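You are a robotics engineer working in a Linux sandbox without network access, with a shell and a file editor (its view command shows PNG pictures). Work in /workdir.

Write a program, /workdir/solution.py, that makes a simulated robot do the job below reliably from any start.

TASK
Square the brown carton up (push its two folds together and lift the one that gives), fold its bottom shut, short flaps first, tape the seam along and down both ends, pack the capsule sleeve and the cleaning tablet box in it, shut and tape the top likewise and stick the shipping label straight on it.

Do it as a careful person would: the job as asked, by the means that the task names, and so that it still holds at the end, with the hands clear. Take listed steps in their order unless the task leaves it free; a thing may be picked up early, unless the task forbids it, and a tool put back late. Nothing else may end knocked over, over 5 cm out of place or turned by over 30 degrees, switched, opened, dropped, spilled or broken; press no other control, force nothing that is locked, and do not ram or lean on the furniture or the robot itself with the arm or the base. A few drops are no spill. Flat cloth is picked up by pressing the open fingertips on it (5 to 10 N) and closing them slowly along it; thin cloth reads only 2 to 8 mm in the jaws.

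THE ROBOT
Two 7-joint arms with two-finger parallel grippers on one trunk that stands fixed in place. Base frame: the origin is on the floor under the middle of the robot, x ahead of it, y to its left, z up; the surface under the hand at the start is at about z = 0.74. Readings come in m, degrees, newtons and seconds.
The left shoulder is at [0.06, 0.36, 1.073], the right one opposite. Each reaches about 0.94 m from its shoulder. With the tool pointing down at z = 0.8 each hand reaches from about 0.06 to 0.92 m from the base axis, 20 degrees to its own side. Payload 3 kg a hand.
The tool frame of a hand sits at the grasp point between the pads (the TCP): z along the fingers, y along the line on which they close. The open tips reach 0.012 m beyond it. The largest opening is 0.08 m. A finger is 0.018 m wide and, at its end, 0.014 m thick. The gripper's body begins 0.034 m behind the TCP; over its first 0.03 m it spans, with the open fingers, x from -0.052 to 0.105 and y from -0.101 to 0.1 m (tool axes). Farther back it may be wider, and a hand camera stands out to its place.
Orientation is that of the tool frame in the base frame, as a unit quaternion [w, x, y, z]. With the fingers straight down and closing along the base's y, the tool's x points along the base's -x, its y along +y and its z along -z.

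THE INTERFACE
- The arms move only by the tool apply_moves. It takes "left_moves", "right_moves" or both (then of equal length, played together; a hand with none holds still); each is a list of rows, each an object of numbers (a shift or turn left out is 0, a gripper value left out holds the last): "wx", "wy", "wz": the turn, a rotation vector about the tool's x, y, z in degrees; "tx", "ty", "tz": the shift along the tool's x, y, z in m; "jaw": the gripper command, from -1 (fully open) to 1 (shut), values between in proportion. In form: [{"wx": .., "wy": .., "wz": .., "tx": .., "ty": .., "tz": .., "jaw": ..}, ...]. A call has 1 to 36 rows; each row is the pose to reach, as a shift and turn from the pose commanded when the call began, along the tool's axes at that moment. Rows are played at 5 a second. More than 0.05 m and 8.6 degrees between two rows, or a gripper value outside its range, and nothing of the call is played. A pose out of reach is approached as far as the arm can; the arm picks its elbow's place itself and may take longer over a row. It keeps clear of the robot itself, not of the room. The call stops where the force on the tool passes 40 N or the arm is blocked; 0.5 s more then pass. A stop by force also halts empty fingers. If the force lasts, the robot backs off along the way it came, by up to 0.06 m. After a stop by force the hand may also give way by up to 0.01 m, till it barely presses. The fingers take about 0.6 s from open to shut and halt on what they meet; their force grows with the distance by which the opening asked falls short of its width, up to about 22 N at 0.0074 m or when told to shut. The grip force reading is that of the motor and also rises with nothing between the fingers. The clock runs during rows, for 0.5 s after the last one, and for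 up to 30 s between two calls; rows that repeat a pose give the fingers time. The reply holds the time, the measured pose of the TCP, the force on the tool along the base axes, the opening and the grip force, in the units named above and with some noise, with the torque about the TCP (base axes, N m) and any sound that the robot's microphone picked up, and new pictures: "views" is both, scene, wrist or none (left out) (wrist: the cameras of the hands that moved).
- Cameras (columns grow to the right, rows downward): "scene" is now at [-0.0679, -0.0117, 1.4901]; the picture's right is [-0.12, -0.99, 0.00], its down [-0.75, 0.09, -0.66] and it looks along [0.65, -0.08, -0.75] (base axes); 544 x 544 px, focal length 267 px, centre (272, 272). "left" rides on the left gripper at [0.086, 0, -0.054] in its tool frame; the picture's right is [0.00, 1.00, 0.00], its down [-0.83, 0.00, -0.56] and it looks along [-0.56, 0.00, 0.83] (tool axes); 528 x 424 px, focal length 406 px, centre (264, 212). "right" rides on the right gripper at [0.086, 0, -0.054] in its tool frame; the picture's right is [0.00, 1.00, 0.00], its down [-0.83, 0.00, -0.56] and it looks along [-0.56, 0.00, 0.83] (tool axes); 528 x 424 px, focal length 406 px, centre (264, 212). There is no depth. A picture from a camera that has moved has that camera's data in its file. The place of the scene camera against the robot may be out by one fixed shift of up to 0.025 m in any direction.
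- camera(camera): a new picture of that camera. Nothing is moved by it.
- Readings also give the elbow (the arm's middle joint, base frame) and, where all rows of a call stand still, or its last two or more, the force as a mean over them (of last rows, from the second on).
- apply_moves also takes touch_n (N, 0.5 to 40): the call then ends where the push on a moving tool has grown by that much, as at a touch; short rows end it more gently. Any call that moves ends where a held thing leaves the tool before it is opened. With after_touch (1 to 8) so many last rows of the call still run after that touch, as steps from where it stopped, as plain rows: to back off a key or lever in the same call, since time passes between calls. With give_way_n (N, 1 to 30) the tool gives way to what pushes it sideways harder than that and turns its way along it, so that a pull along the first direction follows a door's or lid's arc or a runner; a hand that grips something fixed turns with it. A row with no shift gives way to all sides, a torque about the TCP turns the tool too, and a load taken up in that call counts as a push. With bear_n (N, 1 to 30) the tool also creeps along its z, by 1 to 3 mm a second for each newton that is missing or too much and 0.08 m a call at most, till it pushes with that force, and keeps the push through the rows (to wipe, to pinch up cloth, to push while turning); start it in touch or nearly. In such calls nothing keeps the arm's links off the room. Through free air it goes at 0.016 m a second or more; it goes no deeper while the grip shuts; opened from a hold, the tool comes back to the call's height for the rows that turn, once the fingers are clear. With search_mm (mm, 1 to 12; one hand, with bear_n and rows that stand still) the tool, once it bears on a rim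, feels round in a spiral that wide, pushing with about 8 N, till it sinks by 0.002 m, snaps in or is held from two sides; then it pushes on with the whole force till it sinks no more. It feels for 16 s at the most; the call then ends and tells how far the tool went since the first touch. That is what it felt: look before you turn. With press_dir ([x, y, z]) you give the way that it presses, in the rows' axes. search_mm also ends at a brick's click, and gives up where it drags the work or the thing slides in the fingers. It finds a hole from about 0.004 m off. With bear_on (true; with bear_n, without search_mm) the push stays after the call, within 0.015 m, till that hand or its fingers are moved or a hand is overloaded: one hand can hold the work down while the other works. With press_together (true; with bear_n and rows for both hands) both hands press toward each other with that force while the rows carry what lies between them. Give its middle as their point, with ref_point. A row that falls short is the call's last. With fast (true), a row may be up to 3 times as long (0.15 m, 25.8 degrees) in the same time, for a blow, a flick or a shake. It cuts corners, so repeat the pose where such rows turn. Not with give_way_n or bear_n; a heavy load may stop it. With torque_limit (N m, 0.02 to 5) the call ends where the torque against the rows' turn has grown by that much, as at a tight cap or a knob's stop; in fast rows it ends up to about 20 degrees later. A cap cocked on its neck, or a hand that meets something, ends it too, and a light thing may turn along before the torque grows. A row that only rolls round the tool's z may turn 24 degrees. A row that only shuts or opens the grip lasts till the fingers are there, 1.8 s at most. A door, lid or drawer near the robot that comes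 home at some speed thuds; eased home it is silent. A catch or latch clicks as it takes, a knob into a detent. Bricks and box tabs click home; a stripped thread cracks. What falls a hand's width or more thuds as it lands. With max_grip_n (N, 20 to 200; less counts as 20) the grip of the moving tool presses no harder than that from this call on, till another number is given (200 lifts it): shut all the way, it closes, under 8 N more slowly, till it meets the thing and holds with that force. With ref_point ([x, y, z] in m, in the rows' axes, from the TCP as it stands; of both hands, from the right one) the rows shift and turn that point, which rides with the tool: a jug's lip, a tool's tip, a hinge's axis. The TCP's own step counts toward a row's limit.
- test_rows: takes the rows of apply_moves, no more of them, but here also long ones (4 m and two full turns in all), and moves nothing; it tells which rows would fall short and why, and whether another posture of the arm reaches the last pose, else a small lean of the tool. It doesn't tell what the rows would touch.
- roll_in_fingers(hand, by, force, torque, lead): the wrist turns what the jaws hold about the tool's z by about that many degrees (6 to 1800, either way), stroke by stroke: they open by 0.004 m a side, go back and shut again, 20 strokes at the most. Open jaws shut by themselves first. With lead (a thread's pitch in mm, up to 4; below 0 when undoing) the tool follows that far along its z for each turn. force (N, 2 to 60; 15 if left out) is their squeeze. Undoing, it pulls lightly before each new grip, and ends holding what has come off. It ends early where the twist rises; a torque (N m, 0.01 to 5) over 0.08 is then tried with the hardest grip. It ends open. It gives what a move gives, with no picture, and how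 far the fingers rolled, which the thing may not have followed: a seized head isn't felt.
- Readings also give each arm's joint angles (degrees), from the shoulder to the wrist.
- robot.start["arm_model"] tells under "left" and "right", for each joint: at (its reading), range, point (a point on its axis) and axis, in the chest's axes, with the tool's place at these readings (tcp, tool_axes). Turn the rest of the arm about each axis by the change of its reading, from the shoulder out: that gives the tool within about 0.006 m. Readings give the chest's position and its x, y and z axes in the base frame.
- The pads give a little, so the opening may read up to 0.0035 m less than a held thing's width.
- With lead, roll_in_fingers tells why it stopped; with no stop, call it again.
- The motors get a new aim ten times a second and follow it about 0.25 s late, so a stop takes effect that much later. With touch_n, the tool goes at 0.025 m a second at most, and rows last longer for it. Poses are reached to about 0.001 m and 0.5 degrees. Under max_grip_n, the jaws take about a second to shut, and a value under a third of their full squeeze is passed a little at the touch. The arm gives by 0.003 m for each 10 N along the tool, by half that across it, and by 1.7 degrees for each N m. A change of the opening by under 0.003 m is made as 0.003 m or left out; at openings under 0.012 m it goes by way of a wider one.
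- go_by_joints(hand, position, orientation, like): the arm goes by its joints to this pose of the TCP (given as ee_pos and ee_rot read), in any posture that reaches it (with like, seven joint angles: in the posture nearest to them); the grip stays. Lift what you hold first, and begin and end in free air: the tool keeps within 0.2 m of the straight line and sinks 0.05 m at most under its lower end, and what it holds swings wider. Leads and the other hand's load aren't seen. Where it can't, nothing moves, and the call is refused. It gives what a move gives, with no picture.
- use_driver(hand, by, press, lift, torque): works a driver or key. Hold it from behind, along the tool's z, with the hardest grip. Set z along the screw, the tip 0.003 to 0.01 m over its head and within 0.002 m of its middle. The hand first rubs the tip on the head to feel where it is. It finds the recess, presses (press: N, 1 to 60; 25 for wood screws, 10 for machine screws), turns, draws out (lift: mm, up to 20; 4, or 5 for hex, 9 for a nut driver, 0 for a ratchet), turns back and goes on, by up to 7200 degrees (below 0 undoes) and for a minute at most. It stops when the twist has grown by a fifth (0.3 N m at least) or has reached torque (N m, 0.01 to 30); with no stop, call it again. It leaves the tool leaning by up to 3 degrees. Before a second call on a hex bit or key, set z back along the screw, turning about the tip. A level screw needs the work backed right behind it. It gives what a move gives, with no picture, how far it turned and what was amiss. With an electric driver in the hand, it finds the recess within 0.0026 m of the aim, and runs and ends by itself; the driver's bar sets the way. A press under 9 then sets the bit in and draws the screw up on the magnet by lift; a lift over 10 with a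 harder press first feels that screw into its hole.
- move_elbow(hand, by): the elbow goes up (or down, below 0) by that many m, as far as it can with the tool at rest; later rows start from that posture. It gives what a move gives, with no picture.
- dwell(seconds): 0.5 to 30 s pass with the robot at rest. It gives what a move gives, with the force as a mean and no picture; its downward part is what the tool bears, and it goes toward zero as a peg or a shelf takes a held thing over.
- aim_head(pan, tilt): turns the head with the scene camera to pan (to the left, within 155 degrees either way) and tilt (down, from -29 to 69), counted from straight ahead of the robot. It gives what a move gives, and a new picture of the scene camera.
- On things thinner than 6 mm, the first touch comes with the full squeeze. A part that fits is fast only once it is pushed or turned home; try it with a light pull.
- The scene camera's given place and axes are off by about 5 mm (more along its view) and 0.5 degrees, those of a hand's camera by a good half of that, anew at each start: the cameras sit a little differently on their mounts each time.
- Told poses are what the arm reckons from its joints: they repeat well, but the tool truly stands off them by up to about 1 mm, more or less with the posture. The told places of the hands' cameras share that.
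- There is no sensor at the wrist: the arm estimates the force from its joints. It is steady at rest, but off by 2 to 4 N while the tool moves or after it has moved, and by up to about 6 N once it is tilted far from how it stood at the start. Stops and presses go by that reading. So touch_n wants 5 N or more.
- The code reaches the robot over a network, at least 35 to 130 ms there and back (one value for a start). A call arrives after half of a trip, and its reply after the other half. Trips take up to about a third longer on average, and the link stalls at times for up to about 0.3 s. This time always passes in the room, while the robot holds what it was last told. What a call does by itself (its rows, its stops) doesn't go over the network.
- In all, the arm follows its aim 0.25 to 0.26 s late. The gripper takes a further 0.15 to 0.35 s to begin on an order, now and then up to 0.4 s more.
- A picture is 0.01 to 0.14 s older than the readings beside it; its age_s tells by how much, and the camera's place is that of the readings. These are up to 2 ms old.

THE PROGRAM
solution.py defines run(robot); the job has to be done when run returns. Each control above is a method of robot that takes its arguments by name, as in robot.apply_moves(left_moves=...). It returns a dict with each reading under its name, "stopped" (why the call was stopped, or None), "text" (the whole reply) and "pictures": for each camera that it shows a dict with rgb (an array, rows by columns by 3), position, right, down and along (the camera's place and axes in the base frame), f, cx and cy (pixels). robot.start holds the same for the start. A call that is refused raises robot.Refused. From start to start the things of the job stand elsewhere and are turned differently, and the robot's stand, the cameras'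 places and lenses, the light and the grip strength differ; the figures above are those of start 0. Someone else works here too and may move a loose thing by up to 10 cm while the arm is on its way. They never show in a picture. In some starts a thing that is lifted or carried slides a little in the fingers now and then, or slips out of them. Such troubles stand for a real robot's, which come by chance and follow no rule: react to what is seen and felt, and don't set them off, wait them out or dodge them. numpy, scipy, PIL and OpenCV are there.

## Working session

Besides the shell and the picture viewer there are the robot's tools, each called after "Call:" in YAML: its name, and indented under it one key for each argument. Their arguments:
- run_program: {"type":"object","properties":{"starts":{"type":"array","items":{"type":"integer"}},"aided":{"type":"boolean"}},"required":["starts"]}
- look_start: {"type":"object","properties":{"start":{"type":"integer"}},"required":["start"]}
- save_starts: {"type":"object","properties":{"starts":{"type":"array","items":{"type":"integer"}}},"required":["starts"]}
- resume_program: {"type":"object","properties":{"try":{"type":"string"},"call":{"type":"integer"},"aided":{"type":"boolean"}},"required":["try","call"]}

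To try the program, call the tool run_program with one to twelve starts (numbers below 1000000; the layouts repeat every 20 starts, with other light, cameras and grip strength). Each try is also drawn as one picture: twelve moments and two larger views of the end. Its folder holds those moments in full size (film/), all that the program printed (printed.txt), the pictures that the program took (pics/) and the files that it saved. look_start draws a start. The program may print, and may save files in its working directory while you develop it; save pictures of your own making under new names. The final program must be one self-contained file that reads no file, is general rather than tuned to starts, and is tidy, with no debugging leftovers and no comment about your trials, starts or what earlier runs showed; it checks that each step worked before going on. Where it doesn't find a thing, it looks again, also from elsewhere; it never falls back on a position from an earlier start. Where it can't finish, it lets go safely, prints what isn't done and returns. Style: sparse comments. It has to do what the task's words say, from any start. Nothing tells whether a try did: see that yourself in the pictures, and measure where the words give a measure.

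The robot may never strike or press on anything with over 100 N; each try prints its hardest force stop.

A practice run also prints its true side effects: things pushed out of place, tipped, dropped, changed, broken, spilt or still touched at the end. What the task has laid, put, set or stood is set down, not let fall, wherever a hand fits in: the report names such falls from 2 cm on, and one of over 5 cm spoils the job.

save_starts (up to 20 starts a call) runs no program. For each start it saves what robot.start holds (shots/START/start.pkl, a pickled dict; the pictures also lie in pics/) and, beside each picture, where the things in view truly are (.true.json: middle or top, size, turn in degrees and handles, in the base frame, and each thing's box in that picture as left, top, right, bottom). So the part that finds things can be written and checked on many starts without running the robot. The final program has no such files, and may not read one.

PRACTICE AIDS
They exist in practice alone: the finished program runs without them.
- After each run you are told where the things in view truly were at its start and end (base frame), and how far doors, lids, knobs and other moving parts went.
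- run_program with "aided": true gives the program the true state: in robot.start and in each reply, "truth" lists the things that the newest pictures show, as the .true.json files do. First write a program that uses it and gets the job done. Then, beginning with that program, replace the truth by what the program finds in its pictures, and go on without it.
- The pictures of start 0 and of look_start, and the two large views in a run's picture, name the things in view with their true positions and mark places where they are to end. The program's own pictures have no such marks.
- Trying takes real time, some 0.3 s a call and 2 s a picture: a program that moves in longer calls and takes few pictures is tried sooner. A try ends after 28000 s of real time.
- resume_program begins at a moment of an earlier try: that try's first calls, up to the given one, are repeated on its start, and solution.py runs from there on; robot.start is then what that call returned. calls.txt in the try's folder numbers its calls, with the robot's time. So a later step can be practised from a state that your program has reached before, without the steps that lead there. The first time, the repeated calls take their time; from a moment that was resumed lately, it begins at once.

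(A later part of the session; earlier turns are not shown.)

```bash
cd /workdir && cat src/d_poses.py src/e_plan.py
```

```text
# Poses are (position, rotation) of a hand, in the axes of the thing that they work on.
LOOKOUT = {L: (V(0.35, 0.27, 1.25), rot(Z, -12) @ rot(Y, 12) @ down()),
           R: (V(0.35, -0.39, 1.25), rot(Z, 12) @ rot(Y, 12) @ down())}
HOME = {L: (V(0.38, 0.36, 1.06), down()), R: (V(0.38, -0.46, 1.06), down())}
ASIDE = V(0.42, 0.54, 1.06), down()
GUN_GRIP, GUN_ROLLER = V(0.056, 0, 0), V(0.235, -0.033, 0)
GUN_TOOL = rot(Y, -17.5) @ down()
GUN_GRASP = GUN_GRIP + (TABLE + 0.029) * Z, GUN_TOOL
HOLDING_POSTURE = (70, 25, -15, 125, 25, 0, -10)


def on(place, pose):
    origin, K = axes(place)
    return origin + K @ pose[0], K @ pose[1]


def raised(pose, z):
    return V(*pose[0][:2], max(z, pose[0][2])), pose[1]


def touch(at, r, toward, gap=0.0, finger=0):
    """The pose in which the fingertips' leading corner, edge or face, seen along `toward`, lies at `at`."""
    corners = np.array([r @ V(x, side * (gap / 2 + y), 0.012) for x in (-0.009, 0.009) for y in (0, 0.014)
                        for side in (-1, 1) if side * finger >= 0])
    depth = corners @ toward
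    weight = np.exp((depth - depth.max()) / 0.0007)
    lead = weight @ corners / weight.sum()
    return at - lead - toward * (depth.max() - lead @ toward), r


def view_pose(h, target, distance, lean=20):
    along = unit(V(np.tan(np.radians(lean)), -0.15 * SIDE[h], -1))
    r = frame(along, Y) @ CAMERA_AXES
    return target - distance * along - r @ CAMERA_AT, r


def rolled(pose, angle):
    """The hand turned about its camera's line of sight."""
    r = pose[1] @ rot(unit(CAMERA_AXES[2]), angle)
    return pose[0] + (pose[1] - r) @ CAMERA_AT, r


def square_pose(h, a, push=0.0, press=0.003):
    """The end walls have risen by a degrees. The left hand backs one fold, the right one hooks the other."""
    fold, s = V(0, 0.17 - 0.06 * ramp(a, 30, 75), TABLE), np.radians(a)
    if h == L:
        tilt, away = 7 + 23 * ramp(a, 30, 70), ramp(a, 105, 130)
        r = rot(X, -tilt) @ down(-90)
        out = max(0, 0.012 - 0.08 / np.tan(np.radians(min(a, 105)))) + 0.1 * away
        up = 0.001 + 0.018 * np.sin(np.radians(tilt)) + 0.003 * ramp(a, 15, 30) + 0.12 * away
        return fold + V(0, out, up) - r @ V(-0.009, 0, 0.012), r
    tilt = 10 - 5 * ramp(a, 55, 85) - 5 * ramp(a, 100, 120)
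    r = rot(X, tilt) @ down()
    along = -0.2 - 0.14 * np.cos(s) + push + (0.002 - push) * ramp(a, 5, 30)
    up = 0.0036 + 0.14 * np.sin(s) + (0.0035 - 0.046 * np.sin(np.radians(tilt)) - press) * ramp(a, 70, 95)
    return fold + V(0, along, up) - r @ V(0, -0.023, 0.012), r


# Quarter turns of the carton: its middle's height before and after, where it is clamped, the hands' first pitch.
FLIPS = ((LYING, UPSIDE_DOWN, V(-0.015, 0, 0.02), -30), (UPSIDE_DOWN, LYING, V(-0.03, 0, 0), -35),
         (LYING, UPRIGHT, V(-0.03, 0, 0.02), -50))


def flip_pose(h, flip, k, lift=0.0, out=-0.002):
    before, after, grip, pitch = flip
    s, a = SIDE[h], 90 * k * (before != after)
    height = TABLE + (before - TABLE) * np.cos(np.radians(a)) + (after - TABLE) * np.sin(np.radians(a)) + lift
    r = rot(Y, pitch + a) @ rot(X, s * 28) @ frame(-s * Y, Z) @ rot(X, -10 if h == L else 14)
    return touch(rot(Y, a) @ grip + V(0, s * (HALF[1] + out), height), r, -s * Y)


def flap_pose(hinge, inward, angle, r, reach, off, gap, finger=0):
    a = np.radians(angle)
    normal = np.sin(a) * Z - np.cos(a) * inward
    return touch(hinge + reach * (np.cos(a) * Z + np.sin(a) * inward) + (0.00175 + off) * normal, r, -normal, gap, finger)


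def short_pose(z, h, a, off=0.0):
    s = SIDE[h]
    r = rot(X, -s * np.interp(a, (0, 90, 135), (35, 25, 20))) @ down()
    return flap_pose(V(-0.008, s * 0.102, z + 0.0465), -s * Y, a, r, 0.038, off, 0.08, -s)


def long_pose(z, h, a, off=0.0):
    s, lean = -SIDE[h], np.interp(a, (-65, -25, 10), (0, 15, 30))
    r, hinge = rot(Y, s * lean) @ down(90 + 90 * s), V(s * 0.072, 0, z + 0.051)
    if a < -lean:
        return hinge + FLAP * rot(Y, -s * a) @ Z + r @ V(0.0105 + off, 0, 0.001), r
    return flap_pose(hinge, -s * X, a, r, np.interp(a, (40, 70), (0.058, 0.042)), off, 0.06)


def spread_pose(z, h, a, off=0.0):
    s = -SIDE[h]
    r = rot(Y, s * np.interp(a, (30, 90), (30, 18))) @ down(90 + 90 * s)
    off += 0.013 * np.tan(np.radians(max(0, 30 - a)))
    return flap_pose(V(s * 0.072, 0, z + 0.051), s * X, a, r, np.interp(a, (30, 70), (0.058, 0.05)), off, 0.06)


def hold_pose(z, along, up):
    return touch(V(0, along, z + HALF[2] + up), rot(Z, -45) @ rot(Y, -28) @ down(), -Z, 0.06)


def gun_pose(z, along, up, pitch=-85, slid=0.0):
    """The roller's axis lies over the seam at y = along, `up` above the carton's top."""
    x = rot(X, -pitch) @ -Y
    gun = np.column_stack([x, np.cross(X, x), X])
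    return V(0, along, z + HALF[2] + up) + gun @ (GUN_GRIP - GUN_ROLLER - slid * X), gun @ GUN_TOOL


def gun_detour(z):
    """From the right, behind the hand that holds the flaps, to the left end wall."""
    ways = [(V(x, y, 1.065), rot(Y, a) @ GUN_TOOL) for x, y, a in ((0.12, -0.28, 45), (0.11, 0.07, 45), (0.06, 0.16, 62))]
    return ways + [gun_pose(z, 0.15, 0), gun_pose(z, 0.138, -0.045)]


def end_view(h, z):
    r = rot(X, -20 * SIDE[h]) @ down(-90 * SIDE[h])
    return V(0, SIDE[h] * HALF[1], z + 0.02) - r @ (0.2 * CAMERA_AXES[2] + CAMERA_AT), r


def grasp_pose(name, lean=28, roll=0):
    """Near the thing's rear end and leaning back from the rest of it, or more upright and nearer its middle."""
    length, _, height = SIZE[name]
    at = V((0.016 - length / 2) * lean / 28, 0, TABLE + height / 2) + rot(X, roll) @ Z * (height / 2 - 0.004)
    return at, rot(X, roll) @ rot(Y, -lean) @ down(180)


def pack_pose(side, end, z):
    return V(side * 0.023, -end * 0.035, z), rot(Y, -side * 6) @ down(-90 * end)


def pinch_pose(h, swing, at, pitch=45):
    """Fingers one above the other, pitched down along x and swung to their arm's side, with their tips at `at`."""
    r = frame(rot(Y, pitch) @ X, -SIDE[h] * Y) @ rot(Y, swing)
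    return at - 0.012 * r[:, 2], r


def peel_poses(h, swing, label, pitch):
    """Up to the label's free end, bending it up as the fingers close, and off the feeder."""
    bent = [pinch_pose(h, swing, V(-0.019, 0, LABEL_Z + 0.005 * k) - (0.02 + 1e-4 * swing) * rot(Y, k * pitch) @ X, pitch)
            for k in np.linspace(0, 1, 8)]
    before = [shifted(bent[0], up * Z - 0.04 * rot(Y, pitch) @ X) for up in (0.04, 0)]
    return [on(label, pose) for pose in before + bent + [shifted(bent[-1], V(-0.03, 0, up)) for up in (0.06, 0.16)]]


def lay_poses(h, swing, carton):
    """The label's loose end touches down, the rest is drawn out flat, and the fingers slide off it."""
    far_end = (LABEL_ACROSS, -SIDE[h] * LABEL_HALF[0], -90 * SIDE[h])
    tips = ((0.06, 0.15), (0.058, 0.085), (0.063, 0.075), (0.078, 0.055), (0.088, 0.035), (0.09, 0.02), (0.12, 0.02), (0.14, 0.12))
    return [on(carton, on(far_end, pinch_pose(h, swing, V(-back, 0, UPRIGHT + HALF[2] + up)))) for back, up in tips]


def dab_pose(h, along, up):
    s = SIDE[h]
    return touch(V(LABEL_ACROSS, s * along, UPRIGHT + HALF[2] + up), rot(X, -22 * s) @ down(-90 * s), -Z, 0.03)


HAND_POINTS = np.vstack([block((-0.022, 0.022), np.linspace(-0.1, 0.1, 7), (-0.036, -0.07, -0.11)),
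                         block((0.05, 0.08, 0.108), (-0.013, 0.013), (-0.05, -0.082)),
                         block([-0.052], (-0.016, 0.016), (-0.043, -0.08)), disc(0, 0, 0.05, (-0.15, -0.22))[::3]])
CARRY = 0.12
CORNER, CELL, CELLS = V(0.15, -0.75, TABLE), 0.01, (80, 140, 32)
GRID = CORNER + CELL * np.moveaxis(np.indices(CELLS), 0, -1)
BODIES = {GUN: [block((-0.06, 0.09), (-0.012, 0.015), (TABLE, TABLE + 0.045)), disc(0.13, 0.026, 0.054, (TABLE, TABLE + 0.058)),
                block((0.17, 0.247), (-0.045, -0.005), (TABLE, TABLE + 0.058))],
          LABEL: feeder_shape(), CARTON: flat_shape(), **{name: goods_shape(name) for name in SIZE}}


def hand_points(poses, gap=0.0):
    points = np.vstack([HAND_POINTS, block((-0.009, 0.009), (-gap / 2 - 0.014, gap / 2 + 0.014), (0.012, -0.015))])
    return np.vstack([p + points @ r.T for p, r in poses])


def filled(corners, step=0.04):
    low, high = corners.min(0), corners.max(0)
    return block(*(np.linspace(a, b, int((b - a) / step) + 2) for a, b in zip(low, high)))


def solid(parts, place):
    taken = np.zeros(CELLS, bool)
    for part in parts:
        outline, foot = np.int32(16 * (placed(part, place) - CORNER)[:, 1::-1] / CELL), np.zeros(CELLS[:2], np.uint8)
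        cv2.fillConvexPoly(foot, cv2.convexHull(outline), 1, shift=4)
        taken |= (foot[..., None] > 0) & (GRID[..., 2] <= part[:, 2].max())
    return taken


def traced(points):
    taken, cells = np.zeros(CELLS, bool), np.int32(np.round((points - CORNER) / CELL))
    taken[tuple(cells[np.all((cells >= 0) & (cells < CELLS), axis=1)].T)] = True
    return taken


class Room:
    """Tells how far points keep from the cells that are taken."""

    def __init__(self, *taken):
        taken = np.any(taken, axis=0)
        self.distance = CELL * (ndimage.distance_transform_edt(~taken) - ndimage.distance_transform_edt(taken))

    def clearance(self, points):
        return ndimage.map_coordinates(self.distance, ((points - CORNER) / CELL).T, order=1, mode="nearest").min()


def clutter(views, places):
    """The cells taken by things that are not part of the job. These are taken to rise backward from their foot."""
    ground, bare, covered = GRID[:, :, 0], np.zeros(CELLS[:2], bool), np.zeros(CELLS[:2], bool)
    for view in views:
        known = np.any([view.draw(BODIES[name], place) for name, place in places.items()], axis=0)
        in_sight = (cv2.dilate(np.uint8(known), np.ones((15, 15))) == 0) & view.over_table
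        bare |= view.sample(view.table * view.over_table, ground) > 0.5
        covered |= view.sample(in_sight, ground) > 0.99
    covered = ndimage.binary_closing(ndimage.binary_opening(covered & ~bare, np.ones((2, 2))), np.ones((1, 19))) & ~bare
    height = np.zeros(CELLS[:2])
    for i in range(1, CELLS[0]):
        height[i] = covered[i] * np.clip(height[i - 1] + 1.9 * CELL, 0.025, 0.27)
    return covered[..., None] & (GRID[..., 2] - TABLE <= height[..., None])


def lying_place(bench):
    return V(bench[0] + 0.025, bench[1], 0)


def squaring_sweep(flat):
    hands = hand_points([square_pose(h, a, -0.012 * (a < 5)) for h in HANDS for a in (2, 20, 45, 70, 105)], 0.02)
    return placed(np.vstack([hands, filled(block((-0.121, 0.121), (-0.17, 0.17), [TABLE + 0.005]))]), flat)


def flip_sweep(flip):
    """The points that the hands and the carton take up in a quarter turn, for several shares of it."""
    before, after = flip[:2]
    body = filled(block((-0.121, 0.121), (-HALF[1], HALF[1]), (-0.07, 0.07)), 0.07)
    if before != LYING:
        body = body[body[:, 0] > -0.07] @ rot(Y, 90).T
    elif after == UPRIGHT:
        body = body[body[:, 0] < 0.07]
    sweep = {}
    for k in (0, 0.3, 0.7, 1):
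        poses = [flip_pose(h, flip, k, 0.01 * (0 < k < 1), out) for h in HANDS for out in ([0] if 0 < k < 1 else (0, 0.022))]
        height = TABLE + (before - TABLE) * np.cos(k * np.pi / 2) + (after - TABLE) * np.sin(k * np.pi / 2)
        sweep[k] = np.vstack([hand_points(poses), body @ rot(Y, 90 * k).T + height * Z])
    return sweep


FLIP_SWEEPS = [flip_sweep(flip) for flip in FLIPS]
BENCH_SWEEP = np.vstack([
    hand_points([short_pose(UPRIGHT, h, a, 0.015 * (a == 0)) for h in HANDS for a in (0, 60, 100, 139)], 0.08),
    hand_points([long_pose(UPRIGHT, h, a) for h in HANDS for a in (-80, -10, 30, 92)], 0.06),
    hand_points([spread_pose(UPRIGHT, h, a) for h in HANDS for a in (60, 115)], 0.06),
    hand_points([hold_pose(UPRIGHT, y, 0) for y in (-0.053, 0.04)] + [gun_pose(UPRIGHT, 0.138, -0.045)]),
    filled(block((-0.03, 0.03), (0.1, 0.18), (UPRIGHT - 0.01, UPRIGHT + 0.05)))])
OPEN_CARTON = [block((-0.14, 0.14), (-HALF[1], HALF[1]), (TABLE, UPRIGHT + 0.09)),
               block((-HALF[0], HALF[0]), (-0.11, 0.11), (TABLE, UPRIGHT + 0.12))]


def turning_sweep(number, start, end):
    return np.vstack([placed(points, part_way(start, end, k)) for k, points in FLIP_SWEEPS[number].items()])


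def bench_sweep(bench):
    lying = lying_place(bench)
    return np.vstack([placed(BENCH_SWEEP, bench), turning_sweep(1, bench, lying), turning_sweep(2, lying, bench)])


def opening_sweep(start, flat, bench):
    outline = filled(block((-0.121, 0.121), (-0.17, 0.17), [TABLE + 0.005]))
    slide = [placed(outline, part_way(start, flat, k)) for k in (0.5, 0.75)] if np.any(start != flat) else []
    return np.vstack([squaring_sweep(flat), turning_sweep(0, flat, bench), *slide])


def lack(room, points, wanted=0.025):
    return max(0.0, wanted - room.clearance(points))


def choose_bench(fixed, goods, edge):
    """Where the carton stands to be shut: the right arm must reach behind its left end, and not be folded up."""
    def cost(bench):
        x, y, yaw = bench
        sweep = bench_sweep(bench)
        stretch = max(0, x - 0.43 + 0.7 * (y + 0.085))
        return (lack(fixed, sweep) + 0.1 * lack(goods, sweep) + 0.6 * stretch + 0.3 * max(0, 0.43 - x)
                + max(0, edge + 0.095 - x) + 0.0004 * abs(yaw + 2) + 0.02 * abs(y + 0.1))

    return min(block(np.arange(0.42, 0.47, 0.005), np.arange(-0.17, -0.045, 0.01), (-8, -5, -2, 1, 4)), key=cost)


def choose_flat(fixed, goods, edge, start, bench):
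    """Where the flat carton is squared up: where it lies, if there is room and the elbows allow it."""
    def cost(flat):
        x, y, yaw = flat
        sweep = opening_sweep(start, flat, bench)
        folded = max(0, 0.405 + 0.0045 * abs(yaw - 2 + 40 * min(0, y)) - x)
        overhang = max(0, edge + 0.085 + 0.0017 * abs(yaw) - x)
        moved = 0.003 * np.any(flat != start) + 0.02 * np.linalg.norm((flat - start) * (1, 1, 0.002))
        return lack(fixed, sweep) + 0.1 * lack(goods, sweep, 0.015) + 0.3 * folded + overhang + 0.3 * max(0, y - 0.04) + moved

    return min([start, *block(np.arange(0.4, 0.505, 0.015), np.arange(-0.18, 0.07, 0.015), range(-15, 21, 5))], key=cost)


def grasp_points(name, lean=28, roll=0):
    pose = grasp_pose(name, lean, roll)
    return hand_points([pose, shifted(pose, 0.05 * Z)], SIZE[name][1] + 0.022)


Way = collections.namedtuple("Way", "cramped hand end lean roll onward goal")


def grasps(name, place, room, leans=(28,)):
    """The ways to take a thing, the roomiest first. `end` is its place as seen from the end that is held."""
    ways = []
    for h, end, lean, roll in itertools.product(HANDS, (place, place + V(0, 0, 180)), leans, (0, 14, -14)):
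        cramped = 2 * lack(room, placed(grasp_points(name, lean, roll), end), 0.02) + 0.02 * max(0, SIDE[h] * (MIDDLE - end[1]))
        ways.append(Way(cramped + 0.0005 * abs(roll) + 0.00005 * abs(lean), h, end, lean, roll, [], None))
    return sorted(ways, key=lambda way: way.cramped)


def bearing(h, place):
    """How far a thing is from a shoulder, and by how much it is turned from pointing at it."""
    dx, dy = 0.06 - place[0], 0.36 * SIDE[h] - place[1]
    return np.hypot(dx, dy), wrap(place[2] - np.degrees(np.arctan2(dy, dx)))


def carried(h, a, b, k):
    """The place of a thing on its way from a to b, turning the way round that the wrist can go."""
    place = part_way(a, b, k)
    place[2] += part_way(bearing(h, a)[1], bearing(h, b)[1], k) - bearing(h, place)[1]
    return place


def packings(name, start, room, carton):
    for way in grasps(name, start, room):
        goals = {heading: carton + V(0, 0, 90 * heading) for heading in (-1, 1)}
        for heading, goal in sorted(goals.items(), key=lambda item: abs(bearing(way.hand, item[1])[1])):
            over = [levelled(on(carried(way.hand, way.end, goal, k), grasp_pose(name))) for k in (0, 0.5)]
            inside = [on(carton, pack_pose(1 if name == SLEEVE else -1, heading, z)) for z in (1.03, 0.87, 0.817)]
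            yield way._replace(onward=over + inside)


def parkings(name, start, now, later, swept, edge):
    """Ways to set a thing down clear of the carton's path, where it can be taken again."""
    body, hand, upright = filled(BODIES[name][0], 0.03), grasp_points(name), grasp_points(name, 0)
    ways, takes = [], grasps(name, start, now, (0, 14, -14, 28))
    for h in HANDS:
        spots = []
        for place in block(np.arange(0.28, 0.72, 0.02), MIDDLE + SIDE[h] * np.arange(-0.1, 0.51, 0.02), range(-180, 180, 30)):
            (reach, turn), points = bearing(h, place), placed(body, place)
            stretch = reach + 0.17 * np.cos(np.radians(turn))
            if reach > 0.28 and stretch < 0.73 and abs(turn) < 95 and points[:, 0].min() > edge + 0.015 and now.clearance(points) > 0.01:
                cramped = 2 * lack(swept, points, 0.03) + lack(now, points) + lack(later, placed(hand, place), 0.03)
                spots.append((cramped + lack(now, placed(upright, place), 0.02) + 0.03 * max(0, reach - 0.55), place))
        for (cost, place), way in itertools.product(sorted(spots, key=lambda spot: spot[0])[:100], takes):
            if way.hand == h:
                effort = np.linalg.norm(wrap(place - way.end) * (0.005, 0.005, 3e-5))
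                ways.append(way._replace(cramped=way.cramped + cost + effort, goal=place))
    for way in sorted(ways, key=lambda way: way.cramped):
        places, load = [carried(way.hand, way.end, way.goal, k) for k in steps(0, 1, 0.125)], np.vstack([grasp_points(name, way.lean), body])
        if min(now.clearance(placed(load + CARRY * Z, place)) for place in places) > 0.015 and now.clearance(placed(load, way.goal)) > 0.008:
            *over, pose = [on(place, grasp_pose(name, way.lean)) for place in (*places[1::2], way.goal)]
            yield way._replace(onward=[*(shifted(p, CARRY * Z) for p in over), pose, levelled(pose)])


def taking_poses(name, way):
    return on(way.end, grasp_pose(name, way.lean, way.roll)), shifted(on(way.end, grasp_pose(name, way.lean)), CARRY * Z)


def first_in_reach(name, ways, arms):
    tried = collections.Counter()
    for way in ways:
        kind, arm = (way.hand, way.end[2], way.lean, way.roll), arms[way.hand]
        pose, lifted = taking_poses(name, way)
        if not tried[kind] and arm.posture([levelled(pose), pose, lifted])[1] < 4:
            tried[kind] = 99
        tried[kind] += 1
        if tried[kind] < 4 and arm.posture([levelled(pose), pose, lifted, *way.onward])[1] > 4:
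            return way


def choose_peeling(label, carton, room, arms, blocked):
    """The hand that takes the label, its swing and its pitch."""
    def rating(way):
        h, swing, pitch = way
        peel = peel_poses(h, swing, label, pitch)
        margin = min(arms[h].posture(poses)[1] for poses in ([levelled(peel[0]), *peel], lay_poses(h, swing, carton)))
        by_other_arm = swing == 0 and bearing(OTHER[h], peel[0][0] - 0.25 * peel[0][1][:, 2])[0] < 0.25
        cramped = lack(room, hand_points(peel[1:3] + peel[-3:-2], 0.045), 0.02)
        return min(margin, 15) - 0.1 * swing - 15 * by_other_arm - 1500 * cramped - 50 * (way in blocked)

    return max(((h, *angles) for h in (R, L) for angles in ((0, 45), (25, 58))), key=rating)
```

```bash
cd /workdir && sed -n 1,250p src/f_job.py
```

```text
SHAPES = {CARTON: flat_shape, GUN: gun_shape, LABEL: label_shape,
          SLEEVE: partial(goods_shape, SLEEVE), TABLETS: partial(goods_shape, TABLETS)}
Load = collections.namedtuple("Load", "name least_gap way_back")
Step = collections.namedtuple("Step", "what do check ready", defaults=[lambda: None, None])


class Job:
    def __init__(self, robot):
        self.robot, self.bot = robot, Bot(robot)
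        self.lenses = {camera: Lens() for camera in HANDS}
        self.places, self.shapes, self.edge, self.clutter, self.bench = {}, {}, 0.0, None, None
        self.held, self.blocked, self.doubted = {}, set(), np.zeros(3)
        self.seen, self.gun_rest, self.gun_retreat, self.strips, self.peeling = None, None, [], [], None

    def picture(self, camera):
        return self.robot.camera(camera=camera)["pictures"][camera]

    def view(self, camera):
        self.seen = View(self.picture(camera), self.lenses[camera], self.edge, self.bot.gap(camera))
        return self.seen

    def home(self, hands=(R, L)):
        for h in hands:
            if np.linalg.norm(self.bot.aim[h][0] - HOME[h][0]) > 0.01:
                self.bot.enter({h: [HOME[h]]})

    def alone(self, h, poses, gap):
        self.home([OTHER[h]])
        self.bot.enter({h: poses}, {h: gap})

    def look(self, h, target, distance, lean=20):
        h = OTHER[h] if h in self.held else h
        self.alone(h, [view_pose(h, target, distance, lean)], 0.08)
        return self.view(h)

    def search(self, name, shape, views):
        """Looks for a thing in these views and, while it isn't found, from other places."""
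        lookouts = [(L, V(0.5, 0.0, TABLE)), (R, V(0.5, -0.4, TABLE)), (L, V(0.5, 0.3, TABLE)), (R, V(0.65, -0.1, TABLE))]
        while True:
            match, place = max((view.search(name, shape) for view in views), key=lambda result: result[0])
            if match > 0.5:
                return place
            if not lookouts:
                raise Failed(f"the {name} wasn't found")
            views = [self.look(*lookouts.pop(0), 0.42)]

    def locate(self, name, shape=None, extras=((),), near=None):
        """A close look at a thing. Gives its place, then the shape's arguments, for which extras holds guesses."""
        shape, place = shape or SHAPES[name], self.places[name] if near is None else near
        for lean in (20, 20, 30, 12):
            corners = placed(np.vstack(shape(*extras[0])), place)
            middle, span = (corners.max(0) + corners.min(0)) / 2, np.ptp(corners, axis=0)
            view = self.look(L if place[1] > -0.2 else R, middle, 0.25 + 0.5 * span[2] + 0.3 * span[1], lean)
            fitted, match = view.fit(name, shape, [(*place, *extra) for extra in extras], (0.016, 0.016, 6, *[16] * len(extras[0])))
            self.note(name, fitted, match)
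            if match > 0.65 and np.linalg.norm(fitted[:2] - place[:2]) < 0.04:
                self.places[name], self.shapes[name] = fitted[:3], shape(*fitted[3:])
                return fitted
            place = fitted[:3] if match > 0.65 else self.search(name, partial(shape, *extras[0]), [view])
        raise Failed(f"the {name} doesn't look as it should")

    def confirm(self, name, h, slack=(0.014, 0.014, 10)):
        """A last look from right beside a thing. A place that was looked at anew after a doubt is trusted."""
        place = self.places[name]
        fitted, match = self.view(h).fit(name, lambda: self.shapes[name], [place], (0.006, 0.006, 3), 4, whole=False)
        self.note("confirm", name[:3], (fitted - place) * (1000, 1000, 1), match)
        if (match < 0.5 or np.any(abs(fitted - place) > slack)) and np.any(abs(self.doubted - place) > slack):
            self.doubted = place
            raise Failed(f"the {name} seems to have been moved")

    def note(self, *a):
        pass

    def see_tube(self, far=0.121):
        if abs(self.locate(CARTON, lambda lean: tube_shape(lean, far), [(0,)])[3]) > 12:
            raise Failed("the carton isn't square")

    def see_flaps(self, z, short, long, goods=(), slack=22):
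        """Checks the standing carton, and puts it back on its spot if it has strayed."""
        find = partial(self.locate, CARTON, partial(box_shape, z), [(short, long), (0, 0), (85, 0), (85, 50), (85, -65)])
        *place, short_is, long_is = find()
        if (short_is > 12) != (short > 12) or abs(long_is - long) > slack:
            raise Failed("the flaps don't stand as they should")
        if np.any(abs(place - self.bench) > (0.016, 0.016, 6)):
            self.flip((z, z, 0.035 * Z, 0))
            find()
        for name in goods:
            if not self.seen.holds(name, self.places[CARTON]):
                raise Failed(f"the {name} isn't in the carton")

    def see_tape(self, z):
        self.see_flaps(z, 90, 90)
        place = self.places[CARTON]
        self.bot.enter({h: [on(place, end_view(h, z))] for h in HANDS})
        contrast = [self.view(h).tape_contrast(place, SIDE[h], z + HALF[2] - 0.033) for h in HANDS]
        self.note("tails", tuple(contrast))
        if min(contrast) < 0.08 and self.strips.count(z) < 2:
            raise Failed("the tape doesn't run down both ends")

    def room(self, *names, extra=()):
        return Room(self.clutter, *extra, *(solid(BODIES[name], self.places[name]) for name in names))

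    def both(self, place, pose, values):
        self.bot.play({h: [on(place, pose(h, v)) for v in values] for h in HANDS})

    def survey(self):
        self.bot.enter({h: [LOOKOUT[h]] for h in HANDS}, {h: 0.08 for h in HANDS})
        pictures = {h: [self.picture(h)] for h in HANDS}
        self.bot.move_all({h: [rolled(LOOKOUT[h], -SIDE[h] * a) for a in (15, 30, 45)] for h in HANDS})
        for h in HANDS:
            self.lenses[h].calibrate(pictures[h] + [self.picture(h)], self.bot.gap(h))
        starts = sum((View(pictures[h][0], self.lenses[h]).table_starts() for h in HANDS), [])
        if len(starts) < 5:
            raise Failed("the table's edge wasn't found")
        self.edge = float(np.percentile(starts, 25))
        views = [View(pictures[h][0], self.lenses[h], self.edge) for h in HANDS]
        self.places = {name: self.search(name, shape, views) for name, shape in SHAPES.items()}
        self.clutter = clutter(views, self.places)
        self.bench = choose_bench(self.room(GUN, LABEL), self.room(*SIZE), self.edge)

    def choose_flat(self):
        return choose_flat(self.room(GUN, LABEL), self.room(*SIZE), self.edge, self.places[CARTON], self.bench)

    def make_room(self):
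        """Sets the goods aside if they lie in the carton's path, or could not be taken once it stands."""
        gun = placed(hand_points([GUN_GRASP], 0.05), self.places[GUN])
        swept = Room(traced(np.vstack([bench_sweep(self.bench), opening_sweep(self.places[CARTON], self.choose_flat(), self.bench), gun])))
        for name, others in ((TABLETS, ()), (SLEEVE, (TABLETS,))):
            later = self.room(GUN, LABEL, *others, extra=[solid(OPEN_CARTON, self.bench)])
            now = self.room(*(other for other in self.places if other != name))
            in_the_way = swept.clearance(placed(filled(BODIES[name][0], 0.03), self.places[name])) < 0.012
            way = None if in_the_way else first_in_reach(name, packings(name, self.places[name], later, self.bench), self.bot.arms)
            if way is None or way.roll or way.cramped > 0.02:
                way = self.take_goods(name, parkings(name, self.locate(name), now, later, swept, self.edge))
                self.set_down(way.hand, *way.onward[:-1])
                self.places[name] = way.goal

    def check_held(self, h):
        name, least_gap, _ = self.held[h]
        if self.bot.gap(h) < least_gap:
            del self.held[h]
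            self.places[name] = V(*self.bot.pose(h)[0][:2], self.places[name][2])
            raise Failed(f"the {name} slipped out")

    def set_down(self, h, *poses):
        *over, pose = poses
        self.bot.move(h, *over, shifted(pose, 0.05 * Z), shifted(pose, 0.025 * Z))
        self.check_held(h)
        self.bot.creep(h, pose, touch_n=10)
        self.check_held(h)
        self.bot.jaws(h, self.bot.gap(h) + 0.024)
        del self.held[h]
        self.bot.move(h, shifted(pose, 0.05 * Z), over[-1])

    def take_goods(self, name, ways):
        way = first_in_reach(name, (way for way in ways if (way.hand, way.lean, way.roll) not in self.blocked), self.bot.arms)
        if way is None:
            raise Failed(f"the {name} is out of reach")
        bot, h, (pose, lifted) = self.bot, way.hand, taking_poses(name, way)
        self.note("take", h, str(way.end.round(2)), way.lean, way.roll, way.cramped, "" if way.goal is None else str(way.goal.round(2)))
        self.alone(h, [shifted(pose, 0.07 * Z), pose, lifted, *way.onward], SIZE[name][1] + 0.022)
        self.confirm(name, h)
        self.blocked.add((h, way.lean, way.roll))
        bot.lower(h, pose)
        self.blocked.clear()
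        for width in SIZE[name][1:]:
            bot.jaws(h, width - 0.005)
            if bot.gap(h) > width - 0.003:
                break
        self.held[h] = Load(name, width - 0.0035, (lifted, pose))
        self.note("grip", bot.gap(h), bot.last[h + "_finger_force"])
        bot.move(h, shifted(pose, 0.02 * Z), lifted)
        self.check_held(h)
        return way

    def slide_carton(self):
        for height in (0.0085, 0.0075, 0.007, 0.0065):
            start = self.locate(CARTON)
            flat = self.choose_flat()
            if np.linalg.norm((flat - start) * (1, 1, 0.003)) < 0.012:
                return
            h = L if start[1] + flat[1] > -0.1 else R
            over, press = (touch(V(0, 0, TABLE + z), down(), -Z, 0.08) for z in (0.03, height))
            self.alone(h, [on(start, over), on(flat, press)], 0.08)
            self.confirm(CARTON, h)
            self.bot.creep(h, on(start, press))
            self.bot.play({h: path(self.bot.aim[h], [on(flat, press)], 0.008, 2)})
            self.bot.move(h, on(flat, over), raised(on(flat, over), 0.95))
            self.places[CARTON] = flat
        self.locate(CARTON)

    def square(self):
        self.slide_carton()
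        bot, place = self.bot, self.places[CARTON]
        K = axes(place)[1]
        outside = {h: shifted(on(place, square_pose(h, 2)), K @ Y * SIDE[h] * 0.012) for h in HANDS}
        bot.enter({h: [shifted(outside[h], 0.012 * Z), *(on(place, square_pose(h, a)) for a in (45, 90))] for h in (R, L)}, {L: 0.0, R: 0.046})
        self.confirm(CARTON, L, (0.05, 0.015, 6))
        bot.creep(L, shifted(outside[L], 0.003 * Z), step=0.002)
        bot.creep(L, shifted(outside[L], -0.005 * Z), step=0.0005, touch_n=6)
        error = np.clip(bot.pose(L)[0][2] + 0.0015 - outside[L][0][2], -0.002, 0.003) * Z

        def pose(h, a, press=0.003):
            return shifted(square_pose(h, a, push, press), error * (h == L))

        bot.move_all({L: [shifted(outside[L], error)], R: [outside[R]]}, step=0.005)
        push, rest = 0.0, bot.force(R)
        bot.creep(L, on(place, pose(L, 2)))
        for push in steps(-0.003, 0.03, 0.003):
            bot.creep(R, on(place, pose(R, 2)))
            if (rest - bot.force(R)) @ K @ Y > 18:
                break
        self.note("push", error[2], push, rest - bot.force(R))
        self.both(place, pose, steps(2, 131, 4))
        bot.dwell(25)
        bot.play({R: [on(place, pose(R, a, 0.001)) for a in steps(131, 94.5, 4)]})
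        bot.creep(R, shifted(bot.aim[R], K @ V(0, -0.012, 0.008)), step=0.002)
        bot.move_all({h: [shifted(bot.aim[h], K @ V(0, SIDE[h] * 0.03, 0.1))] for h in HANDS})
        self.places[CARTON] = place + (*K[:2, 1] * 0.01, 0)

    def flip(self, flip):
        start, end = self.places[CARTON], lying_place(self.bench) if flip[1] == LYING else self.bench

        def pose(h, k, lift=0.0, out=-0.002):
            return on(part_way(start, end, k), flip_pose(h, flip, k, lift, out))

        def play(values):
            self.bot.play({h: [pose(h, *v) for v in values] for h in HANDS})

        self.bot.enter({h: [pose(h, 0, 0.08, 0.045), pose(h, 0), pose(h, 0.3, 0.015), pose(h, 0.6, 0.015), pose(h, 1)] for h in (R, L)},
                       {h: 0.0 for h in HANDS})
        self.confirm(CARTON, L)
        self.bot.move_all({h: [pose(h, 0, 0, 0.0185)] for h in HANDS})
        play([(0, 0, out) for out in (0.0125, 0.0075, 0.0035, 0.0015, 0, -0.002, -0.002)])
        play([(0, lift) for lift in (0.002, 0.006, 0.011, 0.015)] + [(k * k * (3 - 2 * k), 0.015) for k in steps(0, 1, 1 / 25)]
             + [(1, lift) for lift in (0.011, 0.007, 0.004, 0.002, 0.0005, 0)])
        play([(1, 0, out) for out in (0.0005, 0.0035, 0.0115, 0.0215)] + [(1, up, 0.0215 + up / 4) for up in steps(0, 0.16, 0.04)])
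        self.places[CARTON] = V(*end)

    def bend(self, pose, angles, gap, seconds, away, hover=0.015):
        """Both hands bend two opposite flaps together, so that the carton stays put, and hold them till the creases set."""
        bot, place, (start, limit, back) = self.bot, self.places[CARTON], angles
        bot.enter({h: [on(place, shifted(pose(h, start, hover), 0.03 * Z)), *(on(place, pose(h, a)) for a in (start, 10, 90, limit))]
                   for h in (R, L)}, {h: gap for h in HANDS})
        self.confirm(CARTON, L)
        bot.move_all({h: [on(place, pose(h, start, hover))] for h in HANDS}, step=0.015)
        self.both(place, lambda h, off: pose(h, start, off), hover * V(0.66, 0.33, 0.13, 0))
        self.both(place, pose, [*steps(start, -10, 4)] * (start < -10) + [*steps(max(start, -10), 40, 2.8), *steps(40, limit, 4.5)])
        bot.dwell(seconds)
        self.both(place, pose, steps(limit, back, 5))
```

```bash
cd /workdir && sed -n 250,470p src/f_job.py; cat src/g_run.py
```

```text
        self.both(place, pose, steps(limit, back, 5))
        bot.move_all({h: [shifted(bot.aim[h], axes(place)[1] @ (away * (SIDE[h], SIDE[h], 1)))] for h in HANDS})

    def fold_short_flaps(self, z):
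        self.bend(partial(short_pose, z), (0, 152 if z == UPSIDE_DOWN else 139, 65), 0.08, 25, V(0, 0.05, 0.13))

    def fold_long_flaps(self, z):
        self.bend(partial(long_pose, z), (0 if z == UPSIDE_DOWN else -75, 92, 30), 0.06, 20, V(-0.03, 0, 0.1))

    def spread_flaps(self):
        self.bend(partial(spread_pose, UPRIGHT), (0, 115, 45), 0.06, 3, 0.1 * Z, 0.008)

    def take_gun(self):
        bot, pose = self.bot, on(self.places[GUN], GUN_GRASP)
        above, high = shifted(pose, 0.05 * Z), shifted(pose, V(max(0.04, 0.49 - pose[0][0]), 0, 0.24))
        bot.enter({R: [high, above, pose]}, {R: 0.05})
        bot.move(R, above)
        self.confirm(GUN, R)
        bot.lower(R, pose)
        bot.jaws(R, 0.0)
        self.gun_rest = self.gun_rest or (high, pose)
        self.held[R] = Load(GUN, 0.015, self.gun_rest)
        bot.move(R, above, high)
        self.check_held(R)

    def tape(self, z):
        """The left hand holds the flaps down; the gun rolls up the left end, along the seam and down the right end."""
        bot, place, end, slid = self.bot, self.places[CARTON], HALF[1], 0.0

        def holding(along, *ups):
            return [on(place, hold_pose(z, along, up)) for up in ups]

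        def roll(points):
            bot.heard = ""
            bot.play({R: [on(place, gun_pose(z, *point, slid=slid)) for point in points]})
            self.note("roll", bot.force(R), bot.heard)
            self.check_held(R)
            return bot.heard

        self.locate(GUN)
        self.home([R])
        bot.enter({L: holding(-0.053, 0.13, 0)}, like=HOLDING_POSTURE)
        self.confirm(CARTON, L)
        bot.move(L, *holding(-0.053, 0.055), gap=0.08)
        bot.creep(L, *holding(-0.053, 0.02))
        bot.creep(L, *holding(-0.053, -0.004), gap=0.06)
        self.note("hold", bot.last["left_joint angles"], bot.force(L), bot.last["right_finger_force"])
        self.take_gun()
        detour = [on(place, pose) for pose in gun_detour(z)]
        bot.move(R, *detour)
        self.gun_retreat = detour[-2::-1]
        self.note("gun", bot.last["right_joint angles"], bot.last["right_finger_force"])
        for deep in (0, 0.003, 0.006, 0.009):
            if "rip" in roll([(end + out - deep, -0.045) for out in steps(0.03, 0, 0.003)]
                             + [(end - deep, up) for up in steps(-0.045, -0.02, 0.004)]):
                break
            roll([(end + 0.03, -0.02), (end + 0.03, -0.045)])
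        else:
            raise Failed("the tape didn't take")
        roll([(end + np.interp(up, (0, 0.015), (0, 0.005)) - deep, up) for up in steps(-0.02, 0.027, 0.004)]
             + [(end - s - deep, 0.027) for s in (0, 0.005, 0.01)] + [(end - 0.01 - deep, 0.025)])
        rest = bot.force(R)[2]
        for up in steps(0.025, 0, 0.0015):
            bot.play({R: [on(place, gun_pose(z, end - 0.01 - deep, up))]})
            if bot.force(R)[2] > rest + 7:
                slid = up - 0.012
                break
        self.note("slid", slid, bot.force(R)[2] - rest)
        if "rip" not in roll([(end - s, 0.0095) for s in steps(0.01 + deep, 0.05, 0.003)]):
            raise Failed("the tape didn't take")
        bot.creep(L, *holding(-0.053, 0.02), step=0.005)
        bot.move(L, on(place, shifted(hold_pose(z, -0.05, 0.04), -0.11 * X)))
        self.gun_retreat = [on(place, gun_pose(z, -end - 0.13, 0.05, -110))]
        roll([(end - s, 0.0095, np.interp(s, (0.05, 0.19), (-85, -130))) for s in steps(0.05, 0.2, 0.006)])
        bot.move(L, *holding(0.04, 0.04, 0.008))
        bot.creep(L, *holding(0.04, -0.003))
        roll([(-end - out, 0.0095, -130) for out in steps(-0.007, 0.024, 0.004)]
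             + [(-end - 0.024, 0.0095 - 0.0145 * k, -130 - 30 * k) for k in steps(0, 1, 0.15)]
             + [(-end - out, -0.005, -160) for out in steps(0.024, 0.004, 0.003)])
        roll([(-end - 0.004, up, -160) for up in steps(-0.005, -0.042, 0.004)])
        if "snap" not in roll([(-end - out, -0.042, np.interp(out, (0.02, 0.06), (-160, -141))) for out in steps(0.004, 0.13, 0.008)]):
            raise Failed("the tape wasn't cut")
        self.strips.append(z)
        bot.move_all({R: self.gun_retreat, L: holding(0.04, 0.1)})
        self.gun_retreat = []
        self.set_down(R, *self.gun_rest)
        self.gun_rest = None

    def pack(self, name, others):
        bot, place = self.bot, self.places[CARTON]
        if self.seen.holds(name, place):
            return
        room = self.room(GUN, LABEL, *others, extra=[solid(OPEN_CARTON, place)])
        way = self.take_goods(name, packings(name, self.locate(name), room, place))
        h, (*over, inside) = way.hand, way.onward
        bot.move(h, *over)
        self.check_held(h)
        bot.lower(h, inside, 0.015)
        bot.jaws(h, self.held.pop(h).least_gap + 0.0095)
        bot.move(h, shifted(bot.aim[h], 0.03 * Z), raised(bot.aim[h], 1.0), step=0.025)

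    def take_label(self):
        bot, label, place = self.bot, self.locate(LABEL), self.places[CARTON]
        room = self.room(GUN, extra=[solid(box_shape(UPRIGHT), place)])
        h, swing, pitch = self.peeling = choose_peeling(label, place, room, bot.arms, self.blocked)
        self.note("peel", *self.peeling)
        _, before, *bent, peeled, lifted = poses = peel_poses(h, swing, label, pitch)
        self.blocked.add(self.peeling)
        bot.enter({L: [ASIDE]} if h == R else {R: [HOME[R]]})
        bot.enter({h: poses}, {h: 0.045})
        self.blocked.clear()
        self.confirm(LABEL, h)
        bot.move(h, before)
        bot.move(h, bent[0], step=0.01)
        bot.play({h: bent + bent[-1:] * 5}, {h: [*np.linspace(0.045, 0.014, len(bent))] + [0.0] * 5})
        self.held[h] = Load(LABEL, -1, (lifted, bent[-1]))
        bot.creep(h, peeled)
        bot.move(h, lifted, step=0.012)

    def stick_label(self):
        if not self.held:
            self.take_label()
        bot, place, (h, swing, _) = self.bot, self.places[CARTON], self.peeling
        *laying, free, away = poses = lay_poses(h, swing, place)
        other = OTHER[h]

        def dab(along, *ups):
            return [on(place, dab_pose(other, along, up)) for up in ups]

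        bot.enter({h: poses})
        bot.enter({other: dab(0.11, 0.12) + dab(0.035, 0) + dab(-0.05, 0)}, {other: 0.03})
        bot.creep(h, *laying)
        bot.move(other, *dab(0.02, 0.02))
        bot.creep(other, *dab(0.02, -0.004))
        del self.held[h]
        bot.jaws(h, 0.012)
        bot.creep(h, free, step=0.002)
        bot.move(h, away)
        self.home([h])
        for along in (0.02, 0.047, 0.0, -0.02, -0.047):
            bot.creep(other, *dab(along, 0.006, -0.004, -0.004, 0.006))
        bot.move(other, raised(bot.aim[other], 1.0))

    def see_label(self):
        place = self.places[CARTON]
        goal = V(*placed(LABEL_ACROSS * X, place)[:2], place[2] + 90)
        off = self.locate(LABEL, partial(label_shape, UPRIGHT + HALF[2]), near=goal) - goal
        if np.linalg.norm(off[:2]) > 0.03 or abs(wrap(off[2], 180)) > 8:
            raise Failed("the label isn't straight on the carton")

    def withdraw(self, keep=None):
        """Lifts the hands off the work, puts back what they hold, and takes them home."""
        bot, retreat, self.gun_retreat = self.bot, self.gun_retreat, []
        calmly = partial(contextlib.suppress, Failed, self.robot.Refused)
        bot.sync(*HANDS)
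        for h in list(self.held):
            with calmly():
                self.check_held(h)
        if retreat:
            with calmly():
                bot.move(R, shifted(bot.aim[R], 0.02 * Z), *retreat, step=0.02)
        for h in sorted(HANDS, key=lambda h: -bot.aim[h][0][2]):
            back = shifted(bot.aim[h], 0.02 * Z - 0.015 * bot.aim[h][1][:, 2])
            if back[0][2] < 1.03:
                with calmly():
                    bot.move(h, back, levelled(back), step=0.02)
        for h in sorted(HANDS, key=lambda h: h not in self.held):
            with calmly():
                if h in self.held and self.held[h].name != keep:
                    bot.enter({h: self.held[h].way_back})
                    self.set_down(h, *self.held[h].way_back)
            with calmly():
                self.home([h])

    def steps(self):
        flaps, bottom, top = partial(partial, self.see_flaps), UPSIDE_DOWN, UPRIGHT
        return [Step("look the table over", self.survey),
                Step("make room", self.make_room),
                Step("square the carton up", self.square, self.see_tube),
                Step("stand it bottom up", partial(self.flip, FLIPS[0]), flaps(bottom, 0, 0)),
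                Step("fold the bottom's short flaps", partial(self.fold_short_flaps, bottom), flaps(bottom, 85, 0)),
                Step("fold the bottom's long flaps", partial(self.fold_long_flaps, bottom), flaps(bottom, 85, 52)),
                Step("tape the bottom", partial(self.tape, bottom), partial(self.see_tape, bottom), flaps(bottom, 85, 65, slack=35)),
                Step("lay the carton on its side", partial(self.flip, FLIPS[1]), partial(self.see_tube, HALF[2])),
                Step("stand it upright", partial(self.flip, FLIPS[2]), flaps(top, 0, 0)),
                Step("spread the top's long flaps", self.spread_flaps, flaps(top, 0, -65)),
                Step("pack the capsule sleeve", partial(self.pack, SLEEVE, [TABLETS]), flaps(top, 0, -65, [SLEEVE])),
                Step("pack the tablet box", partial(self.pack, TABLETS, []), flaps(top, 0, -65, SIZE)),
                Step("fold the top's short flaps", partial(self.fold_short_flaps, top), flaps(top, 85, -65)),
                Step("fold the top's long flaps", partial(self.fold_long_flaps, top), flaps(top, 85, 48)),
                Step("tape the top", partial(self.tape, top), partial(self.see_tape, top), flaps(top, 85, 65, slack=35)),
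                Step("stick the label on", self.stick_label, self.see_label)]

    def carry_out(self, before, step):
        """Does a step. After a trouble it looks whether the step before still stands, else whether this one came off."""
        for attempt in range(5):
            try:
                if attempt and not self.passes(step.ready or before.check):
                    step.check()
                    return True
                step.do()
                step.check()
                return True
            except (Failed, self.robot.Refused) as trouble:
                print(f"Trouble in the step '{step.what}': {trouble}")
                self.note("trouble")
                self.withdraw(keep=LABEL)
        return False

    def passes(self, check):
        with contextlib.suppress(Failed):
            check()
            return True
        return False


def run(robot):
    job = Job(robot)
    plan, done = job.steps(), 0
    try:
        while done < len(plan) and job.carry_out(plan[max(0, done - 1)], plan[done]):
            done += 1
    finally:
        job.withdraw()
        print("Not done: " + "; ".join(step.what for step in plan[done:]) if done < len(plan) else "The job is done.")
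```

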